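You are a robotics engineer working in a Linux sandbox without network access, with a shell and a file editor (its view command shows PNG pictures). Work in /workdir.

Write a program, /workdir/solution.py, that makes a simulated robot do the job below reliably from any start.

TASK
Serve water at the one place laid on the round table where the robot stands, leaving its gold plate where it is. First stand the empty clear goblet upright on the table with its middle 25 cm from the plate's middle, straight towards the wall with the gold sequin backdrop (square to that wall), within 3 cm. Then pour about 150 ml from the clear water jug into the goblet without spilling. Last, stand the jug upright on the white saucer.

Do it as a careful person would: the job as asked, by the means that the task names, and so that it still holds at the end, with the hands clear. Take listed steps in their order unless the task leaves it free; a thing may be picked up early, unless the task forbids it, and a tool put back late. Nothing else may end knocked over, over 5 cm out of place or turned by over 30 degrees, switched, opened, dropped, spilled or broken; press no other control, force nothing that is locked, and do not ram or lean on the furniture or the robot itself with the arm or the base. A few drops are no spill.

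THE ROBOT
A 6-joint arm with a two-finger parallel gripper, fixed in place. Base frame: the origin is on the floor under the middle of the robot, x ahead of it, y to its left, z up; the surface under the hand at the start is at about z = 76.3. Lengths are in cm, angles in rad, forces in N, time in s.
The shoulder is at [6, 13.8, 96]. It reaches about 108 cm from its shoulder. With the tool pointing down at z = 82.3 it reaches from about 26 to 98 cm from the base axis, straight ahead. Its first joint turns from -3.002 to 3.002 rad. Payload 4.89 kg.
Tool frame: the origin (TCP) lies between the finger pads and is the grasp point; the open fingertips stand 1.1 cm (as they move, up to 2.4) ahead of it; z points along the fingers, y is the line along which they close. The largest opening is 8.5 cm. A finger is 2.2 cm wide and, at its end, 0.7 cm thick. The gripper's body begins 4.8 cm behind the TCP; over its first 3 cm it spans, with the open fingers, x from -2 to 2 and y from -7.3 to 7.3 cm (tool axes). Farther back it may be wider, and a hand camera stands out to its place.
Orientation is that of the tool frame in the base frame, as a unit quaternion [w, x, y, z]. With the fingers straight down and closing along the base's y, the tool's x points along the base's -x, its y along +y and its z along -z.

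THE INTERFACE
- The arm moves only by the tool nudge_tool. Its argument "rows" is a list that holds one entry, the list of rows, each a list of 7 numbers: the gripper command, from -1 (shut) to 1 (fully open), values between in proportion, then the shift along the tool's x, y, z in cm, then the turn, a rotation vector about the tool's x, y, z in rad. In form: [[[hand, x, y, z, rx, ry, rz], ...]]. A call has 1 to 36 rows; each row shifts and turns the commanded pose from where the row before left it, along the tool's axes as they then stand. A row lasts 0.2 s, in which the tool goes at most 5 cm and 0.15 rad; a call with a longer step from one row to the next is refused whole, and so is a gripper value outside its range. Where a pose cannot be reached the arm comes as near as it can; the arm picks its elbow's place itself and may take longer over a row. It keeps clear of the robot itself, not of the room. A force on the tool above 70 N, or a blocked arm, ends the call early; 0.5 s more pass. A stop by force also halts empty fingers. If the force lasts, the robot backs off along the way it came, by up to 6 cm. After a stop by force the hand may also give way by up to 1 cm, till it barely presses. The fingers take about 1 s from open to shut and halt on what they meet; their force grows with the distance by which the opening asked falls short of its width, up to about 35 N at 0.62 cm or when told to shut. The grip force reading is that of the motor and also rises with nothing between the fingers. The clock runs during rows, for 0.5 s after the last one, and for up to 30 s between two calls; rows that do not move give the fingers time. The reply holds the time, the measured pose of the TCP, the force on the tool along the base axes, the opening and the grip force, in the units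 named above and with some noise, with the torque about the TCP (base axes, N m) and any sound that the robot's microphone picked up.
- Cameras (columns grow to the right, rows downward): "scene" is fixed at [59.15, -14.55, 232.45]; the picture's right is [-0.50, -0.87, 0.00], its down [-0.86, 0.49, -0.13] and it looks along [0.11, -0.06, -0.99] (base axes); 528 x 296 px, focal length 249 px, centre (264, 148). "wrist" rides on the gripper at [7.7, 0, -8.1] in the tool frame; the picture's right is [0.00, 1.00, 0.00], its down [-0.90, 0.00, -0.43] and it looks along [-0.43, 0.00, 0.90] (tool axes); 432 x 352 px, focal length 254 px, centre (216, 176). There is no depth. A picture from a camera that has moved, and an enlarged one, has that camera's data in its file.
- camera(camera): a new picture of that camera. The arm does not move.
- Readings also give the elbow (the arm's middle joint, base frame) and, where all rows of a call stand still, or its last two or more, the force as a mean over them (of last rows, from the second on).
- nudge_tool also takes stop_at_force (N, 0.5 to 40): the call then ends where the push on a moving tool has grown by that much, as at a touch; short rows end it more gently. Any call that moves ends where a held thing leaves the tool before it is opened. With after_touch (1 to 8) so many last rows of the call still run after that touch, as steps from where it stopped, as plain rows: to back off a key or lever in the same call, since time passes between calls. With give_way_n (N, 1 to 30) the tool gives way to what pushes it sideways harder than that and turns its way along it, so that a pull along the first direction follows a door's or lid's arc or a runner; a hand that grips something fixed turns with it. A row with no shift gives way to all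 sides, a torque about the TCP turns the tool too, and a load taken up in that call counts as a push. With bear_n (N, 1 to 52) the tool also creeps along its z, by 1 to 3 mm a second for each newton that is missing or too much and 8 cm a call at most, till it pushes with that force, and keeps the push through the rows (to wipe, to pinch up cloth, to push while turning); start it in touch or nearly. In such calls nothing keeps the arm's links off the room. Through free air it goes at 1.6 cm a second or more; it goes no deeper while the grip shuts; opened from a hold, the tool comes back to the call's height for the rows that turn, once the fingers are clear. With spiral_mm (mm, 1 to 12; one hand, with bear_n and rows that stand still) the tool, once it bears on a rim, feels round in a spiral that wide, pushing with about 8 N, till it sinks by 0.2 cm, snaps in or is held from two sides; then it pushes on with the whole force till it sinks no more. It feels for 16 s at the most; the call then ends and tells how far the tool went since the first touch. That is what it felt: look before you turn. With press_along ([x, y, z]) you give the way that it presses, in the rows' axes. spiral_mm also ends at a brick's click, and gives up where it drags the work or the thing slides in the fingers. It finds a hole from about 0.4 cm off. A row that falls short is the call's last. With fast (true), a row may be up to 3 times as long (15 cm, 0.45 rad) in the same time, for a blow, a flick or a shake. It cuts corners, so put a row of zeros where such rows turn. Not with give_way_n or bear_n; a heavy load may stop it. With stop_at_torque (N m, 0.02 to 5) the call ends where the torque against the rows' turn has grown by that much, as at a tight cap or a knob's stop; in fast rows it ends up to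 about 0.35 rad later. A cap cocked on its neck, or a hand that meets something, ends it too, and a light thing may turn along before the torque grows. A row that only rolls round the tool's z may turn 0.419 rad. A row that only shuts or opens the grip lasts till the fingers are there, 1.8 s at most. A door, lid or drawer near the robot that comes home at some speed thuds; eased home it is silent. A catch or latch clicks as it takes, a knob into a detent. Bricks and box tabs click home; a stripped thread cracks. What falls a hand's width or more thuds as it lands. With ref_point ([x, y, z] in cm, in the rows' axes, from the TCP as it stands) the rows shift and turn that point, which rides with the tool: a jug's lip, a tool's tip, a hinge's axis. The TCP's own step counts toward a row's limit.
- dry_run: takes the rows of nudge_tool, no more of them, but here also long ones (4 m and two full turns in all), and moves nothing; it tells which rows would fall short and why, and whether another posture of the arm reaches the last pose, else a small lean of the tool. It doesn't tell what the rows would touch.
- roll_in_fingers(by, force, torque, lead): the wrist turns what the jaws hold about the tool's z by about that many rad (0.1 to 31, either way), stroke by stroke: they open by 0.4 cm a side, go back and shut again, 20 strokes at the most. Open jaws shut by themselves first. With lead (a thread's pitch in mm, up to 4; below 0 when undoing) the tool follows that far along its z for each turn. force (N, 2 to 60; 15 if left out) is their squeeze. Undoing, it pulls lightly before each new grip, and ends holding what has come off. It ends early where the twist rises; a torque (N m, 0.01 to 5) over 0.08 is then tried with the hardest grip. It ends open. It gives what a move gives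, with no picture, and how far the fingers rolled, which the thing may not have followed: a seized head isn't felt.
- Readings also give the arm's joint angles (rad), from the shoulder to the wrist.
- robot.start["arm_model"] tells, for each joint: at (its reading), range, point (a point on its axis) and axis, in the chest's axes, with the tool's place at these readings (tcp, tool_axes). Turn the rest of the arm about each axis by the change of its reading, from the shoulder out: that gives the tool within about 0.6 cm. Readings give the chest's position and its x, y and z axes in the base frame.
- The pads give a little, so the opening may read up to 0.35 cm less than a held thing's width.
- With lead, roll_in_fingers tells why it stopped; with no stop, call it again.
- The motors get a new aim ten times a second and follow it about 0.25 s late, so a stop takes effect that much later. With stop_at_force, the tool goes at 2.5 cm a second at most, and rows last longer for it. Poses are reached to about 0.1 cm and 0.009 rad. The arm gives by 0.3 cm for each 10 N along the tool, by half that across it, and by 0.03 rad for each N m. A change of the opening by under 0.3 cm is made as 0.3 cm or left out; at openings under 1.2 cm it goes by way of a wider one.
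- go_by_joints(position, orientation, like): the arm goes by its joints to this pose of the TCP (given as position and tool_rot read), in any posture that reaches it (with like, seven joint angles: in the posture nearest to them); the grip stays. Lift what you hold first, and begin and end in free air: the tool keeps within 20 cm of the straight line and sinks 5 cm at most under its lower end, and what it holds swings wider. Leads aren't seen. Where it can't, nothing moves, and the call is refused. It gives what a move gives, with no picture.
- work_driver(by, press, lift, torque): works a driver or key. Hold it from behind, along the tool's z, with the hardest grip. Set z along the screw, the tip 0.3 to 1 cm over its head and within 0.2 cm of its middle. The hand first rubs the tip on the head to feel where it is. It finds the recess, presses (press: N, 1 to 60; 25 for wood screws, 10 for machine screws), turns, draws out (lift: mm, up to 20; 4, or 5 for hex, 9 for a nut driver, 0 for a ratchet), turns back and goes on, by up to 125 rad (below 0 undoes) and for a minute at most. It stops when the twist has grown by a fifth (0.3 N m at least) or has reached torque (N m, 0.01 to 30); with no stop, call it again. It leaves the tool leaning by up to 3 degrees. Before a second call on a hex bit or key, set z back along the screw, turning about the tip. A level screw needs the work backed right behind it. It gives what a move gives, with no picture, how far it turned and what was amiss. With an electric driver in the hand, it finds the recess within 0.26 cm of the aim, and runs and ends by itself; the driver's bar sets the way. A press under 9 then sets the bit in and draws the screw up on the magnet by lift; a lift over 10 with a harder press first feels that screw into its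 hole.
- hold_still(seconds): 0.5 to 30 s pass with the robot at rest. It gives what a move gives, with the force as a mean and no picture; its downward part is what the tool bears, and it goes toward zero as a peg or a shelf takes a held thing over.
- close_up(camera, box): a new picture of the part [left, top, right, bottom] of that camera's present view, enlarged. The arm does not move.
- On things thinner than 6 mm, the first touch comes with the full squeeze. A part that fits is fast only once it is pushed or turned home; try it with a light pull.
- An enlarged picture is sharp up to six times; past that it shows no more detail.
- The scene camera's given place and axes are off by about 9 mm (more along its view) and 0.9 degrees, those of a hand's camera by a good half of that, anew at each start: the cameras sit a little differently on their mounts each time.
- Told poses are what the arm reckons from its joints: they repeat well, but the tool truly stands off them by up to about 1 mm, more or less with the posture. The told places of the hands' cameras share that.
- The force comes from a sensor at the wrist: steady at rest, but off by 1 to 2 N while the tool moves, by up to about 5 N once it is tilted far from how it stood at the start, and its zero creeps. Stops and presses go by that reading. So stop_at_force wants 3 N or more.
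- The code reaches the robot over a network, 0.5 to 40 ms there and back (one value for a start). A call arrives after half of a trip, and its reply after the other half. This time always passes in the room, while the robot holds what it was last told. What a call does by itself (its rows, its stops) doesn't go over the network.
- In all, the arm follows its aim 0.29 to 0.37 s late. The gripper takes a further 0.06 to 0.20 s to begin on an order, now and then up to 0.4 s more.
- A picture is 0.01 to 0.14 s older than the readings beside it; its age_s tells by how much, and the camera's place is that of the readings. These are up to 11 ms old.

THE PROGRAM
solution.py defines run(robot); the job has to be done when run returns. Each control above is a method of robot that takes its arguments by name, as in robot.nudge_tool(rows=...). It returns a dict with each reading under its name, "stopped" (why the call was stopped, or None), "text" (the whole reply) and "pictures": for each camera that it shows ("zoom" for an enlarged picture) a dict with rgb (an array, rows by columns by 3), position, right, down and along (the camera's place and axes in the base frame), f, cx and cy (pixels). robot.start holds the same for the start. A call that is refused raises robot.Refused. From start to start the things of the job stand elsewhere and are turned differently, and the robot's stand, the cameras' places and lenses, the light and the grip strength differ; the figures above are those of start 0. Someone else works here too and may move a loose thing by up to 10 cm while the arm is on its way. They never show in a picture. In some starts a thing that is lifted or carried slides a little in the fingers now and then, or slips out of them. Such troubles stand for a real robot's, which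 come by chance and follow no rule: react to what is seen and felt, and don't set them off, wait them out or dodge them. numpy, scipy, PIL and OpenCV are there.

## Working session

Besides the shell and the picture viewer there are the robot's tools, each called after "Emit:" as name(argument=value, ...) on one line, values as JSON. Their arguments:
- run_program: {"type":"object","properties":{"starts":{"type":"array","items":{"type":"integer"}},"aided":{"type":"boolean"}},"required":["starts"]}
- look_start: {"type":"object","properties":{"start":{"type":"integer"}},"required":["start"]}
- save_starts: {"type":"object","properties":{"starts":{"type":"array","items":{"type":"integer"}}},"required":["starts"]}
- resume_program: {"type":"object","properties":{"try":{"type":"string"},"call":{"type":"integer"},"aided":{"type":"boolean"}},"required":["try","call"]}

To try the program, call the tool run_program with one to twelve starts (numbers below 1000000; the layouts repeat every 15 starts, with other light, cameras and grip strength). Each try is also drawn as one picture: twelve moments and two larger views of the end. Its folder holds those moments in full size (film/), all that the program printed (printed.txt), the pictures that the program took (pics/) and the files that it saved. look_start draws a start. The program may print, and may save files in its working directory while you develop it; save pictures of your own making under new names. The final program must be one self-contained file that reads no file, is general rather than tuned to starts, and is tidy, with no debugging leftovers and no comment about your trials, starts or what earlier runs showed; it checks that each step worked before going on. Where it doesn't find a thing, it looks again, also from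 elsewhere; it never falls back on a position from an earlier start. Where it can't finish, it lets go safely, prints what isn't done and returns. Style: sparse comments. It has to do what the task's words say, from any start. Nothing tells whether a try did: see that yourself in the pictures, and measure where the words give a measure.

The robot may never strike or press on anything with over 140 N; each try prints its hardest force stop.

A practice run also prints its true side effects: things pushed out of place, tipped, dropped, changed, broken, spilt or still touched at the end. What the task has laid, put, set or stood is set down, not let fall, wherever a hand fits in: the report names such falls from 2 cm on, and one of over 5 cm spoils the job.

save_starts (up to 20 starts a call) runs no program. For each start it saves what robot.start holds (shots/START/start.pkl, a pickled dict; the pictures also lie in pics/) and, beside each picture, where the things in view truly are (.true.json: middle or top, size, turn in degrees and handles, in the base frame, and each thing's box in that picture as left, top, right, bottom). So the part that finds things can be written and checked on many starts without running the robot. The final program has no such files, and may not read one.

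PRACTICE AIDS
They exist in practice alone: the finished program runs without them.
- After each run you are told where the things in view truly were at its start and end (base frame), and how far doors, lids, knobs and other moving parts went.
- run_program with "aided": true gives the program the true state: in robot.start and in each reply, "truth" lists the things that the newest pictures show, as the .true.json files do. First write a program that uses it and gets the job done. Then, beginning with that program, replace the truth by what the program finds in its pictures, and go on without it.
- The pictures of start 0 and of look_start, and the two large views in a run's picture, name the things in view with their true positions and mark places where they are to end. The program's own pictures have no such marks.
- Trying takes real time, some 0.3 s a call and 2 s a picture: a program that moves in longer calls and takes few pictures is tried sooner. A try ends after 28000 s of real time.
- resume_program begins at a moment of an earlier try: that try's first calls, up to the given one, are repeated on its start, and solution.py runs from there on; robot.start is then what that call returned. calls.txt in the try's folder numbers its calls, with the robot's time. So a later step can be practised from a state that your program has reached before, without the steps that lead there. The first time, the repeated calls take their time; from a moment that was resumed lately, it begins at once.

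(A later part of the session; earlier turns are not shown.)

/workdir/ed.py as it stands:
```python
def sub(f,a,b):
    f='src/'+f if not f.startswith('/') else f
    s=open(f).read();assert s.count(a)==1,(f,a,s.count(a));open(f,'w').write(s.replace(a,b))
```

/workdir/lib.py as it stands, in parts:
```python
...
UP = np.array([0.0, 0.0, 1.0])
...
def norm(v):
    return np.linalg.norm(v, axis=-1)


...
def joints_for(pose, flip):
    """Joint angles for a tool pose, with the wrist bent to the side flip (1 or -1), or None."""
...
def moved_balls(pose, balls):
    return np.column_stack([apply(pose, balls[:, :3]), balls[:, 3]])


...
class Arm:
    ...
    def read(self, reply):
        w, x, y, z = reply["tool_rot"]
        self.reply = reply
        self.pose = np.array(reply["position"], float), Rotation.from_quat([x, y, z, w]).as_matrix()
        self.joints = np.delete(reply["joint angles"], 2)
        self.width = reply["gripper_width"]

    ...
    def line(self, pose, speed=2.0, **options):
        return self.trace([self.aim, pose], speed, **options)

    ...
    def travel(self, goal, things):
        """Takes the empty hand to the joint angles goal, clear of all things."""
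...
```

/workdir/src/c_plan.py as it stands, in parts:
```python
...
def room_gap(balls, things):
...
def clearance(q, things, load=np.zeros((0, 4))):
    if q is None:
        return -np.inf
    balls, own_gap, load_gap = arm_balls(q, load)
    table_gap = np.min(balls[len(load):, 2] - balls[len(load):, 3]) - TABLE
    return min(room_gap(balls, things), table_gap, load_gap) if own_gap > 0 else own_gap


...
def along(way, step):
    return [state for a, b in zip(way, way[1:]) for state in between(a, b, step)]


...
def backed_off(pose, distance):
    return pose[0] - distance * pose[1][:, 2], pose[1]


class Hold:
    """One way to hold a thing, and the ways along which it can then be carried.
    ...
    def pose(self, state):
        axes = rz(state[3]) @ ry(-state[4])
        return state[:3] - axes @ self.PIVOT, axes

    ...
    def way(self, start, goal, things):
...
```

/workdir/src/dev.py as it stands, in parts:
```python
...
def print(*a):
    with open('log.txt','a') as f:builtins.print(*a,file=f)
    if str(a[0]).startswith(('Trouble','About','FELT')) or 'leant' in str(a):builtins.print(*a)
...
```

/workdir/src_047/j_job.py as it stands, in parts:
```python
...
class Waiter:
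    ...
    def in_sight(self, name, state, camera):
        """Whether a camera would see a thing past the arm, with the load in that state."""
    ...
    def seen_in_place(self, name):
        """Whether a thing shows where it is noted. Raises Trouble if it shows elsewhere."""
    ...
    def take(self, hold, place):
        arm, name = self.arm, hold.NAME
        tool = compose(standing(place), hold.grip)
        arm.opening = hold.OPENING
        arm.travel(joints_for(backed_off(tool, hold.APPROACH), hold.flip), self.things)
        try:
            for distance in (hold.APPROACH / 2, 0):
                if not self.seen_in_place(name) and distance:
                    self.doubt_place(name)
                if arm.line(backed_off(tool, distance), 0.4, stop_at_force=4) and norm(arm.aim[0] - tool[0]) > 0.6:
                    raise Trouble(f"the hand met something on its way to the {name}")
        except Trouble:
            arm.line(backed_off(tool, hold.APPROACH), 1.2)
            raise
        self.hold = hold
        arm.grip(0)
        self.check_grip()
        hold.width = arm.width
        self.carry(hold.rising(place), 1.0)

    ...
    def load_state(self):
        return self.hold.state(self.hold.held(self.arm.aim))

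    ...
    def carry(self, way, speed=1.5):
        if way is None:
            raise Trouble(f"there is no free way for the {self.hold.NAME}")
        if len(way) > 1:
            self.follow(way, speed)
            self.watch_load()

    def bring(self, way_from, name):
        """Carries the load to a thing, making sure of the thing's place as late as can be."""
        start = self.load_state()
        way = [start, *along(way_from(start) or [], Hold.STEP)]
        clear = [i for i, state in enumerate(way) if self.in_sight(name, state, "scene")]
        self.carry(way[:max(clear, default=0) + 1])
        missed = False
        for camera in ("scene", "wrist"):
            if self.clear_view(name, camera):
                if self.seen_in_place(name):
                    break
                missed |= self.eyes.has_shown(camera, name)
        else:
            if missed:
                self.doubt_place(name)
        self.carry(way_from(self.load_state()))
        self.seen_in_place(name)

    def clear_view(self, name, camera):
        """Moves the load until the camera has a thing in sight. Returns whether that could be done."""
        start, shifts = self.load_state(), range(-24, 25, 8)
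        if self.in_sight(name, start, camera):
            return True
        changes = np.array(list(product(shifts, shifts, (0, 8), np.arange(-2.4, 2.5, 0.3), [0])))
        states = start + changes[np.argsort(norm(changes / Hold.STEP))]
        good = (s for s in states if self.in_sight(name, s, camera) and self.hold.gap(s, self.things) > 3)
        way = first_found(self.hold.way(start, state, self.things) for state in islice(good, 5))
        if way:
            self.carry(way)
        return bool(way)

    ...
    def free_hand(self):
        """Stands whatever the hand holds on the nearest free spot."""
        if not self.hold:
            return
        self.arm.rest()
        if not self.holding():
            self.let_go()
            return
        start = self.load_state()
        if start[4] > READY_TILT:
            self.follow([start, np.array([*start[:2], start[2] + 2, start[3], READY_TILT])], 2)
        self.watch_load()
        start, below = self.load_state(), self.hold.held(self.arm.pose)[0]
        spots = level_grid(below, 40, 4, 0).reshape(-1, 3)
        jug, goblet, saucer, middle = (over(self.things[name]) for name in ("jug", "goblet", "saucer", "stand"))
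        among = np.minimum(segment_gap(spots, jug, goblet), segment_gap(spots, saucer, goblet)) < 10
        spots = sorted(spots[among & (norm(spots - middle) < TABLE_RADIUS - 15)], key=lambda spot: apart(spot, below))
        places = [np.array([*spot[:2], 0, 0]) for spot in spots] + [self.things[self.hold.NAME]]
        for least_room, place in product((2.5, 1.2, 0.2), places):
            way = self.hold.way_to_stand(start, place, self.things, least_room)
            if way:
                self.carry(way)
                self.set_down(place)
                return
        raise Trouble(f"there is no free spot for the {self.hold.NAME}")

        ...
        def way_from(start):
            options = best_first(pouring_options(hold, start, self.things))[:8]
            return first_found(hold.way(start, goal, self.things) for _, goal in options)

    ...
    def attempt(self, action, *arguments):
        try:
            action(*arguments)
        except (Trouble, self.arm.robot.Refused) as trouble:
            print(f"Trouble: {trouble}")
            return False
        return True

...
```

```bash
cd /workdir && cut -c1-200 runs/048_start2/log.txt | grep -v follow; echo; cut -c1-200 runs/048_start13/log.txt | grep -v follow
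```

```text
[0 t=0] free_hand
[2 t=6] swing [-1.3  -0.21  1.66 -0.1  -0.26 -0.76] [-0.   -0.    0.    0.01  0.    0.01] [-0.01 -0.05 -0.02]
[12 t=19] survey -89.2 [ 22.6  -45.63   0.     0.  ] [ 60.21 -34.03   0.     0.  ] [0.15 0.06 0.  ] [ 0.38  0.01 -1.66]
[16 t=26] inspect plate [ 22.41 -45.78   0.     0.  ] err [ 22.41 -45.78   0.     0.  ]
[20 t=31] inspect goblet [ 42.94 -72.08   0.     0.  ] err [-0.06 -0.08  0.  ]
FAULT goblet [0.63 4.78 0.   0.  ]
Trouble: the goblet has been moved
[25 t=37] free_hand
[27 t=40] swing [-1.7   0.44  1.5   0.69  0.26  0.06] [ 0.    0.   -0.   -0.01  0.   -0.  ] [ 0.   -0.01 -0.02]
[31 t=45] inspect plate [ 22.53 -45.81   0.     0.  ] err [ 22.53 -45.81   0.     0.  ]
[35 t=52] inspect goblet [ 43.   -72.04   0.     0.  ] err [ 0.   -0.04  0.  ]
[37 t=58] swing [-1.57  0.44  1.82  1.24 -0.25  1.  ] [ 0.    0.    0.    0.   -0.01  0.  ] [-0.02 -0.06  0.02]
[41 t=62] seen_in_place goblet True True [ 0.   -0.04  0.  ]
[44 t=66] seen_in_place goblet True True [ 0.   -0.04  0.  ]
[48 t=74] watch_load goblet w 7.78 F [0.4, 0.6, -0.38] slide [0. 0. 0.] [0. 0.] tilt -0.1 roll -0.2 ERR [-0.07  0.08  0.09] tilt 0 0 yaw 129
[48 t=74] take goblet   -1 7.78
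FAULT drop
!!SLID goblet [-2.42  0.    0.62] call 50 w 8.53 tilt 0
Trouble: lost
[53 t=83] let_go
[53 t=83] free_hand
[55 t=87] swing [-1.71  0.34  1.52  0.82  0.26  0.23] [-0.    0.   -0.   -0.01 -0.   -0.02] [ 0.   -0.04 -0.02]
[59 t=92] inspect plate [ 22.52 -45.8    0.     0.  ] err [ 22.52 -45.8    0.     0.  ]
[63 t=100] inspect goblet [ 32.95 -71.42   0.     0.  ] err [ 0.05 -0.02  0.  ]
[65 t=108] swing [-1.43  0.16  1.94  0.92 -0.27  0.82] [-0.  0.  0.  0. -0.  0.] [-0.   -0.02 -0.03]
[69 t=112] seen_in_place goblet True True [ 0.05 -0.02  0.  ]
[72 t=116] seen_in_place goblet True True [ 0.05 -0.02  0.  ]
[76 t=124] watch_load goblet w 7.85 F [0.47, 0.32, -0.48] slide [0. 0. 0.] [0. 0.] tilt -0.0 roll -0.1 ERR [0.   0.1  0.03] tilt 0 0 yaw 123
[76 t=124] take goblet   -1 7.85
[78 t=128] watch_load goblet w 7.85 F [0.63, 0.36, 0.52] slide [0. 0. 0.] [0. 0.] tilt 0.0 roll -0.0 ERR [-0.03  0.09  0.05] tilt 0 0 yaw 123
   stop@ 79 stopped in row 26: the force on the tool changed by as much as was asked; the commanded pose now lies on the row's line, as far along as the tool got [0.5, 0.6, 2.8] 7.85
[81 t=138] let_go
[85 t=141] inspect goblet [ 22.92 -70.88   0.     0.  ] err [0.02 0.02 0.  ]
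[89 t=146] inspect saucer [ 60.13 -34.11   0.     0.  ] err [ 0.03 -0.01  0.  ]
[93 t=151] inspect jug [ 53.82 -52.02   3.09   0.  ] err [ 0.22 -0.04 -1.12]
FAULT jug [ 4.05 -6.84  0.    0.  ]
[95 t=156] swing [-1.37  0.31  1.89  0.95  0.26 -0.27] [-0.    0.   -0.   -0.01  0.   -0.01] [-0.   -0.   -0.09]
!!MOVED jug [51.4, -51.9, 86.8] 178.0 [52.5, -56.3, 86.8] -162.0 0 call 96
Trouble: the jug has been moved
[100 t=165] free_hand
[104 t=172] inspect plate [ 22.51 -45.8    0.     0.  ] err [ 22.51 -45.8    0.     0.  ]
[108 t=177] inspect goblet [ 22.9  -70.89   0.     0.  ] err [-0.    0.01  0.  ]
[112 t=184] inspect saucer [ 60.1 -34.1   0.    0. ] err [-0. -0.  0.]
[116 t=189] inspect jug [ 54.82 -55.5   -2.82   0.  ] err [0.23 0.12 0.44]
[118 t=200] swing [-1.29  0.38  1.9   0.24 -0.27 -0.36] [-0.    0.   -0.   -0.01  0.   -0.01] [-0.04  0.01  0.04]
[122 t=205] seen_in_place jug True True [0.23 0.12 0.44]
[125 t=208] seen_in_place jug True True [0.23 0.12 0.44]
!!SLID jug [-0.43  0.11  0.2 ] call 128 w 1.51 tilt 44
[130 t=220] watch_load jug w 1.51 F [0.18, 0.09, -12.18] slide [-0.05  0.03  0.09] [0.8 3.4] tilt 43.3 roll 1.4 ERR [ 0.21  0.01 -0.13] tilt 43 44 yaw 1
[130 t=220] take jug (1, 0) 0.6 -1 1.51
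FAULT goblet [7.64 1.83 0.   0.  ]
!!MOVED goblet [22.9, -70.9, 83.7] 160.0 [24.9, -75.7, 83.7] -170.0 0 call 132
FELT 0.68 call 133 tilt 0.73
[134 t=232] watch_load jug w 1.51 F [0.41, 1.42, -11.43] slide [-0.13  0.11  0.31] [0.2 3.1] tilt 45.0 roll 2.0 ERR [ 0.19 -0.19 -0.25] tilt 45 46 yaw 2
[134 t=232] clear_view goblet scene True
Trouble: the goblet has been moved
[139 t=235] watch_load jug w 1.51 F [0.83, 0.62, -11.52] slide [-0.14  0.12  0.29] [-0.1  3.2] tilt 45.2 roll 2.2 ERR [ 0.16 -0.21 -0.26] tilt 45 46 yaw 2
[142 t=243] watch_load jug w 1.51 F [-0.01, 1.18, -10.98] slide [-0.14  0.09  0.18] [-0.8  3.3] tilt 39.9 roll -0.3 ERR [ 0.23 -0.12 -0.2 ] tilt 40 41 yaw 0
   stop@ 146 stopped in row 4: the force on the tool changed by as much as was asked; the commanded pose now lies on the row's line, as far along as the tool got [-0.3, -0.5, -7.0] 1.51
[148 t=258] let_go
[148 t=258] free_hand
[152 t=263] inspect plate [ 22.49 -45.8    0.     0.  ] err [ 22.49 -45.8    0.     0.  ]
[156 t=269] inspect goblet [ 25.04 -75.65   0.     0.  ] err [-0.06 -0.05  0.  ]
Trouble: there is no way to move the goblet
[156 t=269] free_hand
[160 t=275] inspect plate [ 22.49 -45.8    0.     0.  ] err [ 22.49 -45.8    0.     0.  ]
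[164 t=281] inspect goblet [ 25.05 -75.64   0.     0.  ] err [-0.05 -0.04  0.  ]
Trouble: there is no way to move the goblet
[164 t=281] free_hand
[168 t=287] inspect plate [ 22.49 -45.81   0.     0.  ] err [ 22.49 -45.81   0.     0.  ]
[172 t=293] inspect goblet [ 25.06 -75.64   0.     0.  ] err [-0.04 -0.04  0.  ]
Trouble: there is no way to move the goblet
[172 t=293] free_hand
[176 t=299] inspect plate [ 22.49 -45.81   0.     0.  ] err [ 22.49 -45.81   0.     0.  ]
[180 t=306] inspect goblet [ 25.06 -75.64   0.     0.  ] err [-0.04 -0.04  0.  ]
Trouble: there is no way to move the goblet
[180 t=306] free_hand
[182 t=313] swing [-1.64  0.05  1.69  0.79  0.27 -0.96] [ 0.    0.   -0.   -0.01 -0.   -0.  ] [0.01 0.03 0.04]
About 0 ml served. Not done: stand the goblet beyond the plate. Not done: pour the water. Not done: stand the jug on the saucer.

[0 t=0] free_hand
[2 t=6] swing [-0.18 -0.25  1.72 -0.08 -0.26 -0.21] [-0.   -0.    0.    0.    0.    0.01] [ 0.   -0.03 -0.03]
[12 t=18] survey -44.3 [ 44.82 -12.97   0.     0.  ] [0.26 0.01 0.  ] [ 0.18 -0.09  0.  ] [ 0.16  0.06 -0.02]
[14 t=23] swing [-1.09 -0.59  2.05  0.92  0.27  0.84] [0. 0. 0. 0. 0. 0.] [ 0.04 -0.04 -0.  ]
[18 t=27] inspect plate [ 44.82 -12.88   0.     0.  ] err [ 44.82 -12.88   0.     0.  ]
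[22 t=32] inspect goblet [ 77.9  -16.92   0.     0.  ] err [0.1  0.08 0.  ]
FAULT goblet [-2.86  4.06  0.    0.  ]
[24 t=35] swing [-0.86  0.36  2.16  1.41 -0.26  0.62] [-0.    0.   -0.    0.01  0.    0.  ] [ 0.02  0.   -0.05]
Trouble: the goblet has been moved
[29 t=40] free_hand
[31 t=44] swing [-0.89  0.09  1.83  0.96  0.26  0.37] [-0.  0.  0. -0. -0. -0.] [ 0.06 -0.04  0.  ]
[35 t=48] inspect plate [ 44.8  -12.91   0.     0.  ] err [ 44.8  -12.91   0.     0.  ]
[39 t=53] inspect goblet [ 77.88 -17.02   0.     0.  ] err [ 0.08 -0.02  0.  ]
[41 t=58] swing [-0.65  0.32  2.14  1.54 -0.26  0.92] [ 0. -0. -0. -0. -0. -0.] [ 0.04 -0.01  0.03]
[45 t=63] seen_in_place goblet True True [ 0.08 -0.02  0.  ]
[48 t=66] seen_in_place goblet True True [ 0.08 -0.02  0.  ]
[52 t=74] watch_load goblet w 7.84 F [-5.46, 1.31, 0.46] slide [0. 0. 0.] [0. 0.] tilt -0.1 roll -0.0 ERR [ 0.01 -0.    0.03] tilt 0 0 yaw 122
[52 t=74] take goblet   -1 7.84
FAULT drop
!!SLID goblet [-2.42 -0.1   0.6 ] call 54 w 8.53 tilt 0
Trouble: lost
[57 t=83] let_go
[57 t=83] free_hand
[59 t=87] swing [-1.    0.08  1.86  0.9   0.25  0.3 ] [-0. -0.  0.  0. -0.  0.] [-0.01 -0.02  0.04]
[63 t=91] inspect plate [ 44.8 -12.9   0.    0. ] err [ 44.8 -12.9   0.    0. ]
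[67 t=95] inspect goblet [ 70.23 -23.7    0.     0.  ] err [ 0.03 -0.1   0.  ]
[69 t=100] swing [-0.91  0.19  2.14  1.27 -0.26 -0.  ] [ 0.    0.   -0.   -0.01  0.   -0.01] [ 0.06  0.06 -0.01]
[73 t=104] seen_in_place goblet True True [ 0.03 -0.1   0.  ]
[76 t=108] seen_in_place goblet True True [ 0.03 -0.1   0.  ]
[80 t=116] watch_load goblet w 7.84 F [-5.25, 0.97, 0.65] slide [0. 0. 0.] [0. 0.] tilt 0.5 roll 0.0 ERR [-0.    0.01  0.04] tilt 0 0 yaw 116
[80 t=116] take goblet   -1 7.84
[82 t=119] watch_load goblet w 7.84 F [-5.22, 1.7, 0.6] slide [0. 0. 0.] [0. 0.] tilt 0.4 roll 0.1 ERR [ 0.02 -0.01  0.15] tilt 0 0 yaw 116
   stop@ 83 stopped in row 25: the force on the tool changed by as much as was asked; the commanded pose now lies on the row's line, as far along as the tool got [-5.6, 1.2, 2.9] 7.84
[85 t=129] let_go
[89 t=131] inspect goblet [ 62.64 -30.49   0.     0.  ] err [ 0.04 -0.09  0.  ]
[93 t=137] inspect saucer [62.84 19.46  0.    0.  ] err [0.14 0.06 0.  ]
[97 t=141] inspect jug [80.03  4.9  -0.79  0.  ] err [-0.02  0.15 -0.01]
FAULT jug [5.83 0.48 0.   0.  ]
[99 t=148] swing [-0.33  0.4   1.36  0.37  0.26 -1.29] [ 0.   -0.    0.    0.01  0.    0.  ] [ 0.02  0.03 -0.01]
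[103 t=154] seen_in_place jug False False [ 5.81  0.62 -0.01]
Trouble: the jug is not to be seen in its place
[104 t=156] free_hand
[108 t=160] inspect plate [ 44.8  -12.91   0.     0.  ] err [ 44.8  -12.91   0.     0.  ]
[112 t=165] inspect goblet [ 62.65 -30.46   0.     0.  ] err [ 0.05 -0.06  0.  ]
[116 t=170] inspect saucer [62.83 19.45  0.    0.  ] err [0.13 0.05 0.  ]
[120 t=175] inspect jug [80.02  4.91 -0.8   0.  ] err [-0.03  0.15 -0.58]
[124 t=185] seen_in_place jug True True [-0.03  0.15 -0.58]
[127 t=188] seen_in_place jug True True [-0.03  0.15 -0.58]
!!SLID jug [ 0.27 -0.07  0.2 ] call 130 w 1.44 tilt 42
[132 t=200] watch_load jug w 1.44 F [-3.66, 1.04, -10.34] slide [ 0.07 -0.04  0.35] [0.4 2. ] tilt 41.8 roll 0.2 ERR [-0.01  0.19 -0.3 ] tilt 42 42 yaw 0
[132 t=200] take jug (1, 3) 0.6 1 1.44
FAULT goblet [-7.32 -5.8   0.    0.  ]
[136 t=215] watch_load jug w 1.44 F [-3.56, 1.55, -10.65] slide [ 0.07 -0.04  0.32] [1.1 2.3] tilt 45.8 roll -1.2 ERR [-0.12  0.05 -0.36] tilt 46 46 yaw -1
[136 t=215] clear_view goblet scene True
[138 t=215] seen_in_place goblet False False [-7.27 -5.86  0.  ]
[138 t=215] clear_view goblet wrist False
Trouble: the goblet is not to be seen in its place
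[142 t=218] watch_load jug w 1.44 F [-3.44, 1.43, -10.67] slide [ 0.05 -0.02  0.36] [1.2 2.3] tilt 45.5 roll -0.6 ERR [-0.11  0.07 -0.33] tilt 46 46 yaw 0
[146 t=237] watch_load jug w 1.44 F [-3.27, 1.15, -11.42] slide [-0.04  0.02  0.4 ] [0.7 2.2] tilt 40.1 roll 0.4 ERR [ 0.27 -0.   -0.31] tilt 40 40 yaw 0
!!MOVED goblet [62.6, -30.4, 83.7] -136.0 [62.3, -31.7, 83.7] -131.0 0 call 147
   stop@ 150 stopped in row 4: the force on the tool changed by as much as was asked; the commanded pose now lies on the row's line, as far along as the tool got [-4.7, 2.0, -7.7] 1.52
[152 t=252] let_go
[152 t=252] free_hand
[156 t=260] inspect plate [ 44.8  -12.93   0.     0.  ] err [ 44.8  -12.93   0.     0.  ]
[160 t=265] inspect goblet [ 62.18 -32.15   0.     0.  ] err [ 0.08 -0.05  0.  ]
Trouble: there is no way to move the goblet
[160 t=265] free_hand
[164 t=271] inspect plate [ 44.81 -12.93   0.     0.  ] err [ 44.81 -12.93   0.     0.  ]
[168 t=276] inspect goblet [ 62.18 -32.16   0.     0.  ] err [ 0.08 -0.06  0.  ]
Trouble: there is no way to move the goblet
[168 t=276] free_hand
[172 t=282] inspect plate [ 44.81 -12.93   0.     0.  ] err [ 44.81 -12.93   0.     0.  ]
[176 t=288] inspect goblet [ 62.19 -32.16   0.     0.  ] err [ 0.09 -0.06  0.  ]
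Trouble: there is no way to move the goblet
[176 t=288] free_hand
[180 t=294] inspect plate [ 44.82 -12.94   0.     0.  ] err [ 44.82 -12.94   0.     0.  ]
[184 t=299] inspect goblet [ 62.19 -32.16   0.     0.  ] err [ 0.09 -0.06  0.  ]
Trouble: there is no way to move the goblet
[184 t=299] free_hand
About 0 ml served. Not done: stand the goblet beyond the plate. Not done: pour the water. Not done: stand the jug on the saucer.
```

View /workdir/runs/048_start2/film.png

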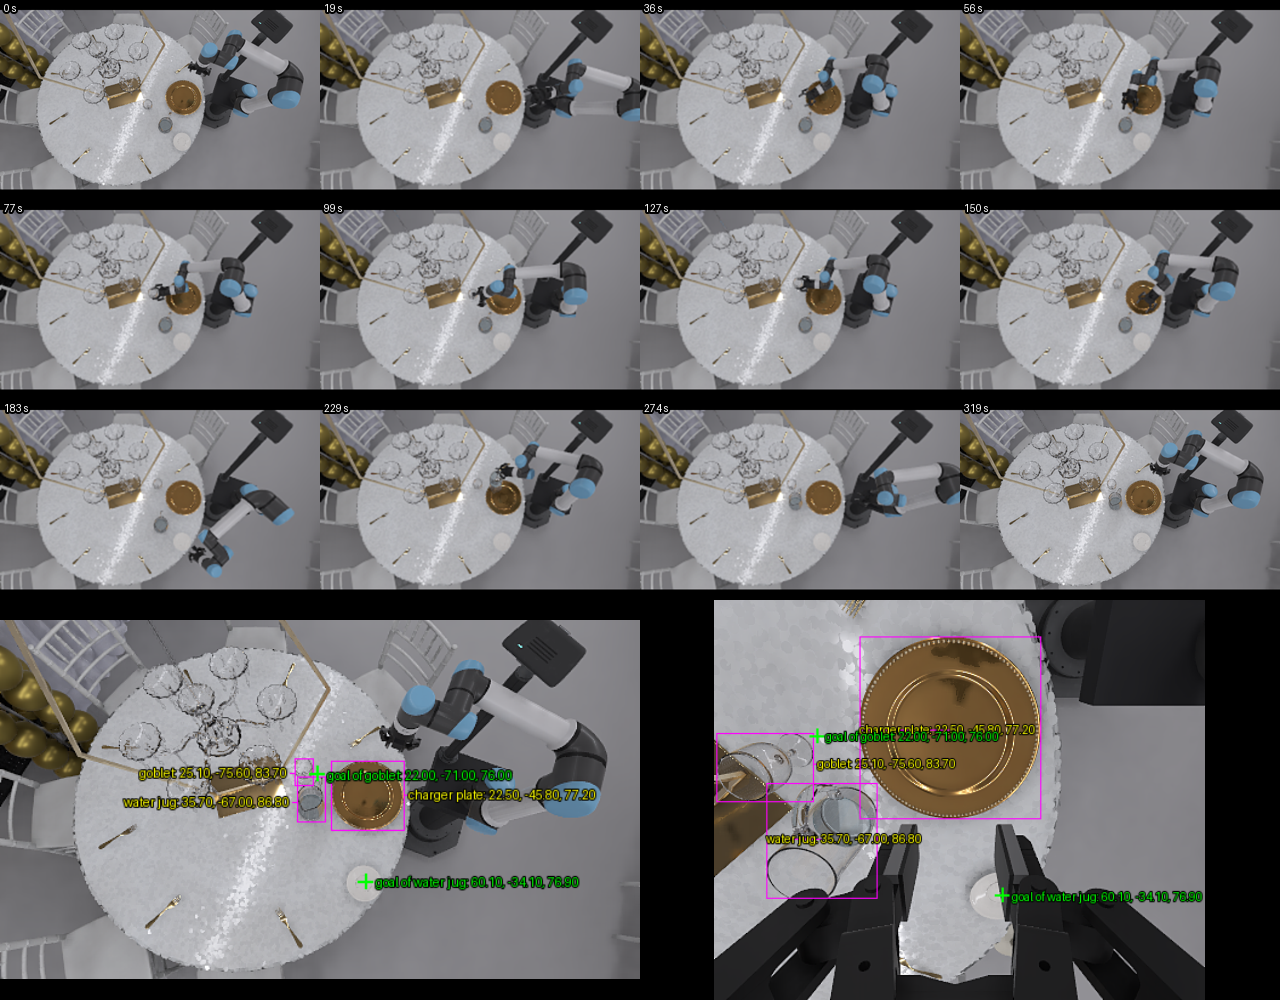

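```bash
cd /workdir && python3 - <<'E'
import glob,json,numpy as np
for d in sorted(glob.glob('runs/047_*')):
    import re
    L=open(d+'/log.txt').read()
    g=[np.fromstring(m,sep=' ') for m in re.findall(r'inspect goblet \[(.*?)\]',L)][-1]
    j=[np.fromstring(m,sep=' ') for m in re.findall(r'inspect jug \[(.*?)\]',L)][0]
    s=[np.fromstring(m,sep=' ') for m in re.findall(r'inspect saucer \[(.*?)\]',L)][0]
    print(d,np.linalg.norm((g-j)[:2]).round(),np.linalg.norm((g-s)[:2]).round(),np.linalg.norm((j-s)[:2]).round())
E
cat ed.py
```

```text
runs/047_start100 27.0 43.0 22.0
runs/047_start101 46.0 40.0 19.0
runs/047_start90 33.0 41.0 25.0
runs/047_start91 45.0 39.0 21.0
runs/047_start92 37.0 53.0 19.0
runs/047_start93 40.0 48.0 17.0
runs/047_start94 50.0 46.0 24.0
runs/047_start95 51.0 46.0 26.0
runs/047_start96 50.0 48.0 23.0
runs/047_start97 36.0 58.0 23.0
runs/047_start98 36.0 48.0 21.0
runs/047_start99 28.0 41.0 21.0
def sub(f,a,b):
    f='src/'+f if not f.startswith('/') else f
    s=open(f).read();assert s.count(a)==1,(f,a,s.count(a));open(f,'w').write(s.replace(a,b))
```

```bash
cd /workdir && python3 - <<'E'
from ed import sub
sub('j_job.py','''        """Carries the load to a thing, making sure of the thing's place as late as can be."""
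''','''        """Carries the load to a thing, making sure of the thing's place first, and again as late as can be."""
''')
sub('j_job.py','''        self.carry(way[:max(clear, default=0) + 1])
''','''        if 0 in clear:
            self.seen_in_place(name)
        self.carry(way[:max(clear, default=0) + 1])
''')
sub('j_job.py','''        """Stands whatever the hand holds on the nearest free spot."""
''','''        """Stands whatever the hand holds on the nearest free spot, leaving room round the goblet."""
''')
sub('j_job.py','''        spots = sorted(spots[among &''','''        if self.hold.NAME == "jug":
            among &= norm(spots - goblet) > 27
        spots = sorted(spots[among &''')
E
sh mk.sh x10; python3 unused.py
```

```text
unused {'run', '_'} undefined set()
self undefined set()
[] 1538
```

Emit:
run_program(starts=[2,13,0,3,10,14,17,28], aided=true)

```text
start 2: the program ran to its end; ended at 668 s after 458 calls; force stops 0; side effects: none; picture: runs/049_start2/film.png
truly, at the start (base frame, cm): goblet middle [43.0, -72.0, 83.7], turned 180.0 degrees; front round table top [40.0, -100.0, 76.3], turned 180.0 degrees; water jug middle [51.4, -51.9, 86.8], turned 178.0 degrees; saucer top [60.1, -34.1, 76.9], turned -2.0 degrees; charger plate middle [22.5, -45.8, 77.2], turned 180.0 degrees
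truly, at the end (base frame, cm): goblet middle [26.7, -70.5, 83.7], turned 158.0 degrees; front round table top [40.0, -100.0, 76.3], turned 180.0 degrees; water jug middle [57.9, -33.4, 88.1], turned 162.0 degrees; saucer top [60.2, -34.2, 76.9], turned -2.0 degrees; charger plate middle [22.5, -45.8, 77.2], turned 180.0 degrees
truly, parts that move: flat-topped stand chandelier turns from -35 (shut) to 35 (open) degrees: 0 at the start, 0 to 0 on the way, 0 at the end
Trouble: the goblet has been moved
Trouble: lost
Trouble: the jug has been moved
Trouble: the goblet has been moved
Trouble: the saucer has been moved
About 141 ml served.

start 13: the program ran to its end; ended at 668 s after 464 calls; force stops 0; side effects: none; picture: runs/049_start13/film.png
truly, at the start (base frame, cm): goblet middle [77.8, -17.0, 83.7], turned -135.0 degrees; front round table top [95.5, -38.9, 76.3], turned -135.0 degrees; water jug middle [81.6, 3.2, 86.8], turned -45.0 degrees; saucer top [62.7, 19.4, 76.9], turned -58.0 degrees
truly, at the end (base frame, cm): goblet middle [65.3, -27.3, 83.7], turned -120.0 degrees; front round table top [95.5, -38.9, 76.3], turned -135.0 degrees; water jug middle [62.5, 17.1, 88.1], turned -94.0 degrees; saucer top [62.8, 19.6, 76.9], turned -57.0 degrees
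truly, parts that move: flat-topped stand chandelier turns from -35 (shut) to 35 (open) degrees: 0 at the start, 0 to 0 on the way, 0 at the end
Trouble: the arm fell short of its aim
Trouble: the arm fell short of its aim
Trouble: lost
Trouble: the jug is not to be seen in its place
Trouble: the goblet has been moved
Trouble: the saucer has been moved
About 166 ml served.

start 0: the program ran to its end; ended at 635 s after 441 calls; force stops 0; side effects: none; picture: runs/049_start0/film.png
truly, at the start (base frame, cm): goblet middle [74.3, -20.5, 83.7], turned -135.0 degrees; front round table top [91.9, -42.4, 76.3], turned -135.0 degrees; water jug middle [78.1, -0.3, 86.8], turned -45.0 degrees; saucer top [54.9, 13.9, 76.9], turned 41.0 degrees; saucer middle [54.9, 13.9, 77.3], turned 41.0 degrees
truly, at the end (base frame, cm): goblet middle [61.4, -23.6, 83.7], turned -135.0 degrees; front round table top [91.9, -42.4, 76.3], turned -135.0 degrees; water jug middle [54.5, 11.4, 88.1], turned -90.0 degrees; saucer middle [54.8, 13.9, 77.3], turned 39.0 degrees
truly, parts that move: flat-topped stand chandelier turns from -35 (shut) to 35 (open) degrees: 0 at the start, 0 to 0 on the way, 0 at the end
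Trouble: the goblet has been moved
Trouble: lost
Trouble: the jug has been moved
Trouble: the goblet has been moved
Trouble: the saucer has been moved
About 154 ml served.

start 3: the program ran to its end; ended at 698 s after 479 calls; force stops 0; side effects: none; picture: runs/049_start3/film.png
truly, at the start (base frame, cm): goblet middle [48.0, -77.0, 83.7], turned 180.0 degrees; front round table top [45.0, -105.0, 76.3], turned 180.0 degrees; water jug middle [63.9, -58.0, 86.8], turned -171.0 degrees; saucer top [64.0, -40.7, 76.9], turned -88.0 degrees
truly, at the end (base frame, cm): goblet middle [32.7, -72.2, 83.7], turned -173.0 degrees; front round table top [45.0, -105.0, 76.3], turned 180.0 degrees; water jug middle [62.0, -42.0, 88.1], turned -141.0 degrees
truly, parts that move: flat-topped stand chandelier turns from -35 (shut) to 35 (open) degrees: 0 at the start, 0 to 0 on the way, 0 at the end
Trouble: the goblet has been moved
Trouble: lost
Trouble: the jug has been moved
Trouble: the goblet is not to be seen in its place
Trouble: the saucer has been moved
About 153 ml served.

start 10: the program ran to its end; ended at 625 s after 446 calls; force stops 0; side effects: none; picture: runs/049_start10/film.png
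truly, at the start (base frame, cm): goblet middle [43.0, -72.0, 83.7], turned 180.0 degrees; front round table top [40.0, -100.0, 76.3], turned 180.0 degrees; water jug middle [60.0, -60.4, 86.8], turned -90.0 degrees; saucer top [63.4, -36.4, 76.9], turned 72.0 degrees; charger plate middle [34.5, -43.0, 77.2], turned -180.0 degrees; saucer middle [63.4, -36.4, 77.3], turned 72.0 degrees
truly, at the end (base frame, cm): goblet middle [38.5, -67.7, 83.7], turned -180.0 degrees; front round table top [40.0, -100.0, 76.3], turned 180.0 degrees; water jug middle [61.2, -35.2, 88.1], turned 154.0 degrees; charger plate middle [34.5, -43.0, 77.2], turned -180.0 degrees; saucer middle [63.4, -36.4, 77.3], turned 72.0 degrees
truly, parts that move: flat-topped stand chandelier turns from -35 (shut) to 35 (open) degrees: 0 at the start, 0 to 0 on the way, 0 at the end
Trouble: the goblet has been moved
Trouble: lost
Trouble: the jug has been moved
Trouble: the goblet has been moved
Trouble: the saucer has been moved
About 152 ml served.

start 14: the program ran to its end; ended at 703 s after 477 calls; force stops 0; side effects: none; picture: runs/049_start14/film.png
truly, at the start (base frame, cm): goblet middle [48.0, -72.0, 83.7], turned 180.0 degrees; front round table top [45.0, -100.0, 76.3], turned 180.0 degrees; water jug middle [65.0, -60.4, 86.8], turned -90.0 degrees; saucer top [65.6, -36.9, 76.9], turned 91.0 degrees; saucer middle [65.6, -36.9, 77.3], turned 91.0 degrees
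truly, at the end (base frame, cm): goblet middle [38.6, -66.8, 83.7], turned -148.0 degrees; front round table top [45.0, -100.0, 76.3], turned 180.0 degrees; water jug middle [63.8, -35.5, 88.1], turned 149.0 degrees; saucer middle [65.8, -36.9, 77.3], turned 88.0 degrees
truly, parts that move: flat-topped stand chandelier turns from -35 (shut) to 35 (open) degrees: 0 at the start, 0 to 0 on the way, 0 at the end
Trouble: the goblet has been moved
Trouble: lost
Trouble: the jug has been moved
Trouble: the goblet has been moved
Trouble: the saucer has been moved
About 177 ml served.

start 17: the program ran to its end; ended at 655 s after 463 calls; force stops 0; side effects: none; picture: runs/049_start17/film.png
truly, at the start (base frame, cm): goblet middle [43.0, -72.0, 83.7], turned 180.0 degrees; front round table top [40.0, -100.0, 76.3], turned 180.0 degrees; water jug middle [51.4, -51.9, 86.8], turned 178.0 degrees; saucer top [60.1, -34.1, 76.9], turned -2.0 degrees
truly, at the end (base frame, cm): goblet middle [26.8, -70.5, 83.7], turned 166.0 degrees; front round table top [40.0, -100.0, 76.3], turned 180.0 degrees; water jug middle [57.9, -33.0, 88.1], turned 153.0 degrees
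truly, parts that move: flat-topped stand chandelier turns from -35 (shut) to 35 (open) degrees: 0 at the start, 0 to 0 on the way, 0 at the end
Trouble: the goblet has been moved
Trouble: lost
Trouble: the jug is not to be seen in its place
Trouble: the goblet has been moved
Trouble: the saucer has been moved
About 153 ml served.

start 28: the program ran to its end; ended at 669 s after 453 calls; force stops 0; side effects: none; picture: runs/049_start28/film.png
truly, at the start (base frame, cm): goblet middle [77.8, -17.0, 83.7], turned -135.0 degrees; front round table top [95.5, -38.9, 76.3], turned -135.0 degrees; water jug middle [81.6, 3.3, 86.8], turned -45.0 degrees; saucer top [62.7, 19.5, 76.9], turned -58.0 degrees
truly, at the end (base frame, cm): goblet middle [65.2, -27.3, 83.7], turned -138.0 degrees; front round table top [95.5, -38.9, 76.3], turned -135.0 degrees; water jug middle [62.2, 17.3, 88.1], turned -104.0 degrees
truly, parts that move: flat-topped stand chandelier turns from -35 (shut) to 35 (open) degrees: 0 at the start, 0 to 0 on the way, 0 at the end
Trouble: the arm fell short of its aim
Trouble: the arm fell short of its aim
Trouble: lost
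Trouble: the jug is not to be seen in its place
Trouble: the goblet has been moved
FELT 0.6 call 175 tilt 0.78
Trouble: the saucer has been moved
About 156 ml served.
```

```bash
cd /workdir && for s in 13 28; do head -32 runs/049_start$s/log.txt | cut -c1-200; echo; done; grep -n "MOVED" runs/049_*/log.txt; sed -n 22,48p runs/049_start13/calls.txt | cut -c1-220
```

```text
[0 t=0] free_hand
[2 t=6] swing [-0.18 -0.25  1.72 -0.08 -0.26 -0.21] [-0.    0.   -0.   -0.    0.01 -0.01] [ 0.01 -0.01  0.05]
[12 t=18] survey -44.1 [ 44.77 -13.01   0.     0.  ] [ 0.2  -0.05  0.  ] [ 0.12 -0.14  0.  ] [0.11 0.02 0.11]
[14 t=23] swing [-1.09 -0.59  2.05  0.91  0.27  0.84] [ 0.  0. -0.  0. -0.  0.] [ 0.06 -0.01 -0.01]
[18 t=27] inspect plate [ 44.76 -12.92   0.     0.  ] err [ 44.76 -12.92   0.     0.  ]
[22 t=32] inspect goblet [ 77.86 -16.98   0.     0.  ] err [0.06 0.02 0.  ]
FAULT goblet [5.07 1.73 0.   0.  ]
[24 t=36] swing [-0.8   0.41  2.01  1.42 -0.26  0.74] [-0.  0.  0.  0. -0.  0.] [ 0.01 -0.04  0.02]
Trouble: the arm fell short of its aim
[25 t=39] free_hand
Trouble: the arm fell short of its aim
[27 t=43] swing [-0.72  0.47  1.77  0.83  0.26 -0.09] [ 0.   -0.    0.01  0.01 -0.    0.01] [-0.04  0.05 -0.05]
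[31 t=50] inspect plate [ 44.79 -12.93   0.     0.  ] err [ 44.79 -12.93   0.     0.  ]
[35 t=54] inspect goblet [ 77.91 -17.07   0.     0.  ] err [ 0.11 -0.07  0.  ]
[37 t=63] swing [-0.29  0.31  1.94  0.83 -0.28 -0.73] [ 0.   -0.    0.01  0.02 -0.    0.01] [0.01 0.01 0.01]
[41 t=68] seen_in_place goblet True True [ 0.11 -0.07  0.  ]
[44 t=72] seen_in_place goblet True True [ 0.11 -0.07  0.  ]
[47 t=79] follow 7.84 25.7 [-5.1, 1.5, 0.5]
[48 t=80] watch_load goblet w 7.84 F [-5.0, 1.33, 0.62] slide [0. 0. 0.] [0. 0.] tilt -0.1 roll 0.0 ERR [-0.06  0.05  0.05] tilt 0 0 yaw 122
[48 t=80] take goblet   -1 7.84
[49 t=82] follow 7.84 25.5 [-5.3, 2.1, 0.7]
FAULT drop
!!SLID goblet [-2.3   0.51  1.15] call 50 w 8.53 tilt 0
Trouble: lost
[53 t=89] let_go
[53 t=89] free_hand
[55 t=92] swing [-1.    0.08  1.86  0.89  0.25  0.3 ] [-0. -0.  0. -0. -0. -0.] [-0.03 -0.01 -0.  ]
[59 t=96] inspect plate [ 44.8  -12.93   0.     0.  ] err [ 44.8  -12.93   0.     0.  ]
[63 t=101] inspect goblet [ 70.61 -24.34   0.     0.  ] err [ 0.01 -0.04  0.  ]
[65 t=105] swing [-0.93  0.23  2.18  1.71 -0.26  0.69] [-0.   -0.   -0.   -0.03  0.   -0.02] [ 0.02 -0.03  0.04]
[69 t=109] seen_in_place goblet True True [ 0.01 -0.04  0.  ]
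[72 t=113] seen_in_place goblet True True [ 0.01 -0.04  0.  ]

[0 t=0] free_hand
[2 t=6] swing [-0.5  -0.16  1.61 -0.09 -0.25 -0.52] [ 0.    0.   -0.   -0.01 -0.   -0.01] [0.   0.05 0.03]
[12 t=18] survey -44.2 [ 44.68 -13.03   0.     0.  ] [ 0.15 -0.14  0.  ] [-0.  -0.2  0. ] [ 0.07 -0.13  0.48]
[14 t=24] swing [-1.1  -0.59  2.06  0.9   0.26  0.83] [-0.  0. -0.  0.  0.  0.] [-0.   -0.03  0.04]
[18 t=28] inspect plate [ 44.69 -12.68   0.     0.  ] err [ 44.69 -12.68   0.     0.  ]
[22 t=32] inspect goblet [ 77.72 -16.73   0.     0.  ] err [-0.08  0.27  0.  ]
FAULT goblet [5.32 4.08 0.   0.  ]
[24 t=36] swing [-0.77  0.44  1.97  1.58 -0.26  0.83] [-0.    0.    0.    0.02  0.    0.01] [-0.    0.01 -0.01]
Trouble: the arm fell short of its aim
[25 t=40] free_hand
!!MOVED goblet [76.9, -16.7, 84.0] -135.0 [78.0, -16.8, 83.7] -137.0 0 call 26
Trouble: the arm fell short of its aim
[27 t=44] swing [-0.54  0.42  1.6   0.9   0.27 -0.  ] [-0.   -0.    0.    0.01 -0.    0.  ] [ 0.   -0.01  0.02]
[31 t=50] inspect plate [ 44.51 -12.72   0.     0.  ] err [ 44.51 -12.72   0.     0.  ]
[35 t=55] inspect goblet [ 77.84 -16.66   0.     0.  ] err [-0.16  0.14  0.  ]
[37 t=65] swing [-0.36  0.41  2.06  0.81 -0.25 -0.5 ] [ 0.    0.    0.    0.01 -0.    0.01] [ 0.01 -0.   -0.04]
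[41 t=70] seen_in_place goblet True True [-0.16  0.14  0.  ]
[44 t=73] seen_in_place goblet True True [-0.16  0.14  0.  ]
[47 t=80] follow 7.83 29.6 [2.1, -4.4, -2.6]
[48 t=81] watch_load goblet w 7.83 F [2.19, -4.35, -2.76] slide [0. 0. 0.] [0. 0.] tilt 0.1 roll -0.0 ERR [-0.15  0.13  0.12] tilt 0 0 yaw 124
[48 t=81] take goblet   -1 7.83
[49 t=84] follow 7.83 29.3 [2.5, -4.7, -2.5]
FAULT drop
!!SLID goblet [-2.42 -0.    0.61] call 50 w 8.53 tilt 0
Trouble: lost
[53 t=90] let_go
[53 t=90] free_hand
[55 t=94] swing [-1.    0.07  1.86  0.9   0.27  0.3 ] [-0. -0. -0. -0.  0. -0.] [-0.02 -0.01  0.03]
[59 t=99] inspect plate [ 44.52 -12.72   0.     0.  ] err [ 44.52 -12.72   0.     0.  ]
[63 t=103] inspect goblet [ 69.99 -23.38   0.     0.  ] err [-0.21  0.12  0.  ]
[65 t=108] swing [-1.04  0.26  2.14  1.25 -0.26  0.81] [ 0.   -0.   -0.   -0.02 -0.   -0.01] [ 0.01  0.06 -0.03]
[69 t=112] seen_in_place goblet True True [-0.21  0.12  0.  ]

runs/049_start14/log.txt:53:!!MOVED goblet [34.8, -67.2, 83.7] -179.0 [31.8, -68.2, 83.7] -148.0 0 call 125
runs/049_start17/log.txt:40:!!MOVED jug [51.4, -51.9, 86.8] 178.0 [51.9, -54.5, 86.8] -174.0 0 call 92
runs/049_start2/log.txt:40:!!MOVED jug [51.4, -51.9, 86.8] 178.0 [48.8, -54.5, 86.8] -153.0 0 call 92
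runs/049_start2/log.txt:43:!!MOVED jug [48.8, -54.5, 86.8] -153.0 [47.4, -55.4, 86.8] -150.0 0 call 97
runs/049_start28/log.txt:11:!!MOVED goblet [76.9, -16.7, 84.0] -135.0 [78.0, -16.8, 83.7] -137.0 0 call 26
runs/049_start3/log.txt:41:!!MOVED jug [63.9, -58.0, 86.8] -171.0 [60.1, -60.0, 86.8] -150.0 0 call 92
runs/049_start3/log.txt:44:!!MOVED jug [60.1, -60.0, 86.8] -150.0 [58.5, -61.8, 86.8] -140.0 0 call 97
runs/049_start3/log.txt:57:!!MOVED goblet [28.9, -73.4, 83.7] -176.0 [31.0, -74.4, 83.8] -170.0 3 call 126
22 32.0 s close_up
23 34.4 s nudge_tool
24 35.9 s go_by_joints
25 38.7 s nudge_tool
26 41.3 s nudge_tool
27 42.9 s go_by_joints
28 48.4 s nudge_tool
29 49.5 s hold_still
30 49.5 s camera
31 49.5 s close_up
32 53.5 s nudge_tool
33 54.5 s hold_still
34 54.5 s camera
35 54.6 s close_up
36 61.5 s nudge_tool
37 62.9 s go_by_joints
38 67.3 s nudge_tool
39 68.3 s hold_still
40 68.3 s camera
41 68.3 s close_up
42 72.0 s nudge_tool
43 72.0 s camera
44 72.0 s close_up
45 75.6 s nudge_tool
46 77.2 s nudge_tool
47 78.8 s nudge_tool
48 79.8 s hold_still
```

```bash
cd /workdir && for s in 14 3; do grep -v follow runs/049_start$s/log.txt | grep -A9 "take jug" | head -11 | cut -c1-150; echo; done; for d in runs/047_* runs/046_*; do echo $d $(grep -E "clear_view|seen_in_place|take jug" $d/log.txt | sed -n '/take jug/,$p' | awk '{print ($3=="clear_view"? "cv:"substr($5,1,1)substr($6,1,1) : ($3=="take"?"|":substr($4,1,1)":"substr($6,1,1)))}'); done
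```

```text
[124 t=192] take jug (1, 3) 0.7 1 1.43
FAULT goblet [-5.68 -3.3   0.    0.  ]
!!MOVED goblet [34.8, -67.2, 83.7] -179.0 [31.8, -68.2, 83.7] -148.0 0 call 125
[128 t=207] watch_load jug w 1.43 F [0.18, 0.31, -15.24] slide [-0.24 -0.03  0.17] [1.3 2.8] tilt 46.9 roll 1.0 ERR [ 0.27 -0.19 -0.1 ] tilt 47 47 yaw
[128 t=207] clear_view goblet scene True
Trouble: the goblet has been moved
[134 t=211] watch_load jug w 1.43 F [0.52, 0.5, -15.82] slide [-0.24 -0.03  0.17] [1.5 2.6] tilt 45.9 roll 0.1 ERR [ 0.26 -0.19 -0.03] tilt 46 46 yaw 
[137 t=219] watch_load jug w 1.43 F [-0.98, 0.57, -15.63] slide [-0.29 -0.02  0.2 ] [1.6 2.5] tilt 40.4 roll -0.3 ERR [ 0.3  -0.23  0.02] tilt 40 41 y
   stop@ 141 stopped in row 4: the force on the tool changed by as much as was asked; the commanded pose now lies on the row's line, as far along as t
[143 t=235] let_go
--

[124 t=188] take jug (1, 3) 0.8 1 1.52
FAULT goblet [5.   3.58 0.   0.  ]
!!SLID jug [0.4  0.1  0.39] call 125 w 1.49 tilt 42
!!MOVED goblet [28.9, -73.4, 83.7] -176.0 [31.0, -74.4, 83.8] -170.0 3 call 126
[128 t=200] watch_load jug w 1.49 F [-2.15, -1.75, -12.99] slide [-0.02  0.06  0.65] [ 6.3 -0.2] tilt 44.7 roll -0.5 ERR [ 0.53 -0.09  0.28] tilt 45 4
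[128 t=200] clear_view goblet scene True
[130 t=200] seen_in_place goblet False False [2.96 4.45 0.  ]
[130 t=200] clear_view goblet wrist False
Trouble: the goblet is not to be seen in its place
[133 t=203] watch_load jug w 1.49 F [-2.02, -1.63, -13.09] slide [0.02 0.12 0.98] [ 7.1 -0.8] tilt 44.0 roll -0.3 ERR [ 0.48 -0.24  0.1 ] tilt 44 44 y
--

runs/047_start100 | j:T j:T | cv:sT g:T g:T cv:sT s:T s:T
runs/047_start101 | cv:sT g:T g:F cv:sT s:T s:T
runs/047_start90 | cv:sT g:T g:T cv:sT s:T s:T
runs/047_start91 | cv:sT g:T g:T cv:sT s:T s:T
runs/047_start92 | cv:sT g:T g:T cv:sT s:T s:F
runs/047_start93 | cv:sT g:T g:T cv:sT s:T s:T
runs/047_start94 | cv:sT g:T g:T cv:sT s:T s:T
runs/047_start95 | cv:sT g:T g:T cv:sT s:T s:T
runs/047_start96 | cv:sT g:T g:T cv:sT s:T s:T
runs/047_start97 | cv:sT g:T g:T cv:sT s:T s:F
runs/047_start98 | cv:sT g:T g:T cv:sT s:T s:T
runs/047_start99 | cv:sT g:T g:T cv:sT s:T s:F
runs/046_start11 | cv:sT g:T g:F cv:sT s:T s:T
runs/046_start12 | cv:sT g:T g:T j:T j:T | cv:sT g:T g:T cv:sT s:T s:F
runs/046_start15 | cv:sT g:T g:T cv:sT s:T s:T
runs/046_start20 | cv:sT g:F cv:wT j:T j:T | cv:sT g:F cv:wT g:T g:F cv:sT s:T s:T j:F j:F j:F j:F | cv:sT
runs/046_start2011 | cv:sT g:T g:F cv:sT s:T s:T
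runs/046_start23 | cv:sT g:T g:T cv:sT s:T s:F
runs/046_start29 | cv:sT g:T g:T cv:sT s:T s:F
runs/046_start3 | cv:sT g:T g:T cv:sT s:T s:F
runs/046_start4 | cv:sT g:T g:F cv:sT s:T s:T
runs/046_start42 | cv:sT g:T g:T j:T j:T | cv:sT g:T g:T cv:sT s:T s:F
runs/046_start5 | cv:sT g:T g:T cv:sT s:T s:T
runs/046_start8 | cv:sT g:T g:T cv:sT s:T s:F
```

```bash
cd /workdir && cp -r src src_049 && python3 - <<'E'
from ed import sub
sub('j_job.py','''        """Carries the load to a thing, making sure of the thing's place first, and again as late as can be."""
        start = self.load_state()
        way = [start, *along(way_from(start) or [], Hold.STEP)]
        clear = [i for i, state in enumerate(way) if self.in_sight(name, state, "scene")]
        if 0 in clear:
            self.seen_in_place(name)
        self.carry(way[:max(clear, default=0) + 1])
        missed = False
''','''        """Carries the load to a thing, making sure of the thing's place from a safe distance and from close by."""
        if self.draw_near(way_from, name, 7):
            self.seen_in_place(name)
        self.draw_near(way_from, name, 0)
        missed = False
''')
sub('j_job.py','''    def clear_view(self, name, camera):
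''','''    def draw_near(self, way_from, name, room):
        """Carries the load as far as it leaves a thing in sight and with that much room. Returns whether it does."""
        def suits(state):
            gap = room_gap(moved_balls(self.hold.pose(state), self.hold.BALLS), {name: self.things[name]})
            return gap > room and self.in_sight(name, state, "scene")

        start = self.load_state()
        way = [start, *along(way_from(start) or [], Hold.STEP)]
        while way and not suits(way[-1]):
            way.pop()
        self.carry(way)
        return bool(way)

    def clear_view(self, name, camera):
''')
sub('j_job.py','''        arm.opening = hold.OPENING
        arm.travel(joints_for(backed_off(tool, hold.APPROACH), hold.flip), self.things)
''','''        ready = backed_off(tool, hold.APPROACH)
        above = joints_for((ready[0] + 10 * UP, ready[1]), hold.flip)
        arm.opening = hold.OPENING
        if clearance(above, self.things) > 3 and self.attempt(arm.travel, above, self.things):
            self.seen_in_place(name)
        arm.travel(joints_for(ready, hold.flip), self.things)
''')
sub('j_job.py','''            arm.line(backed_off(tool, hold.APPROACH), 1.2)
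            raise
''','''            arm.line(ready, 1.2)
            raise
''')
E
sh mk.sh x10; python3 unused.py
```

```text
unused {'_', 'run'} undefined set()
self undefined set()
[] 1552
```

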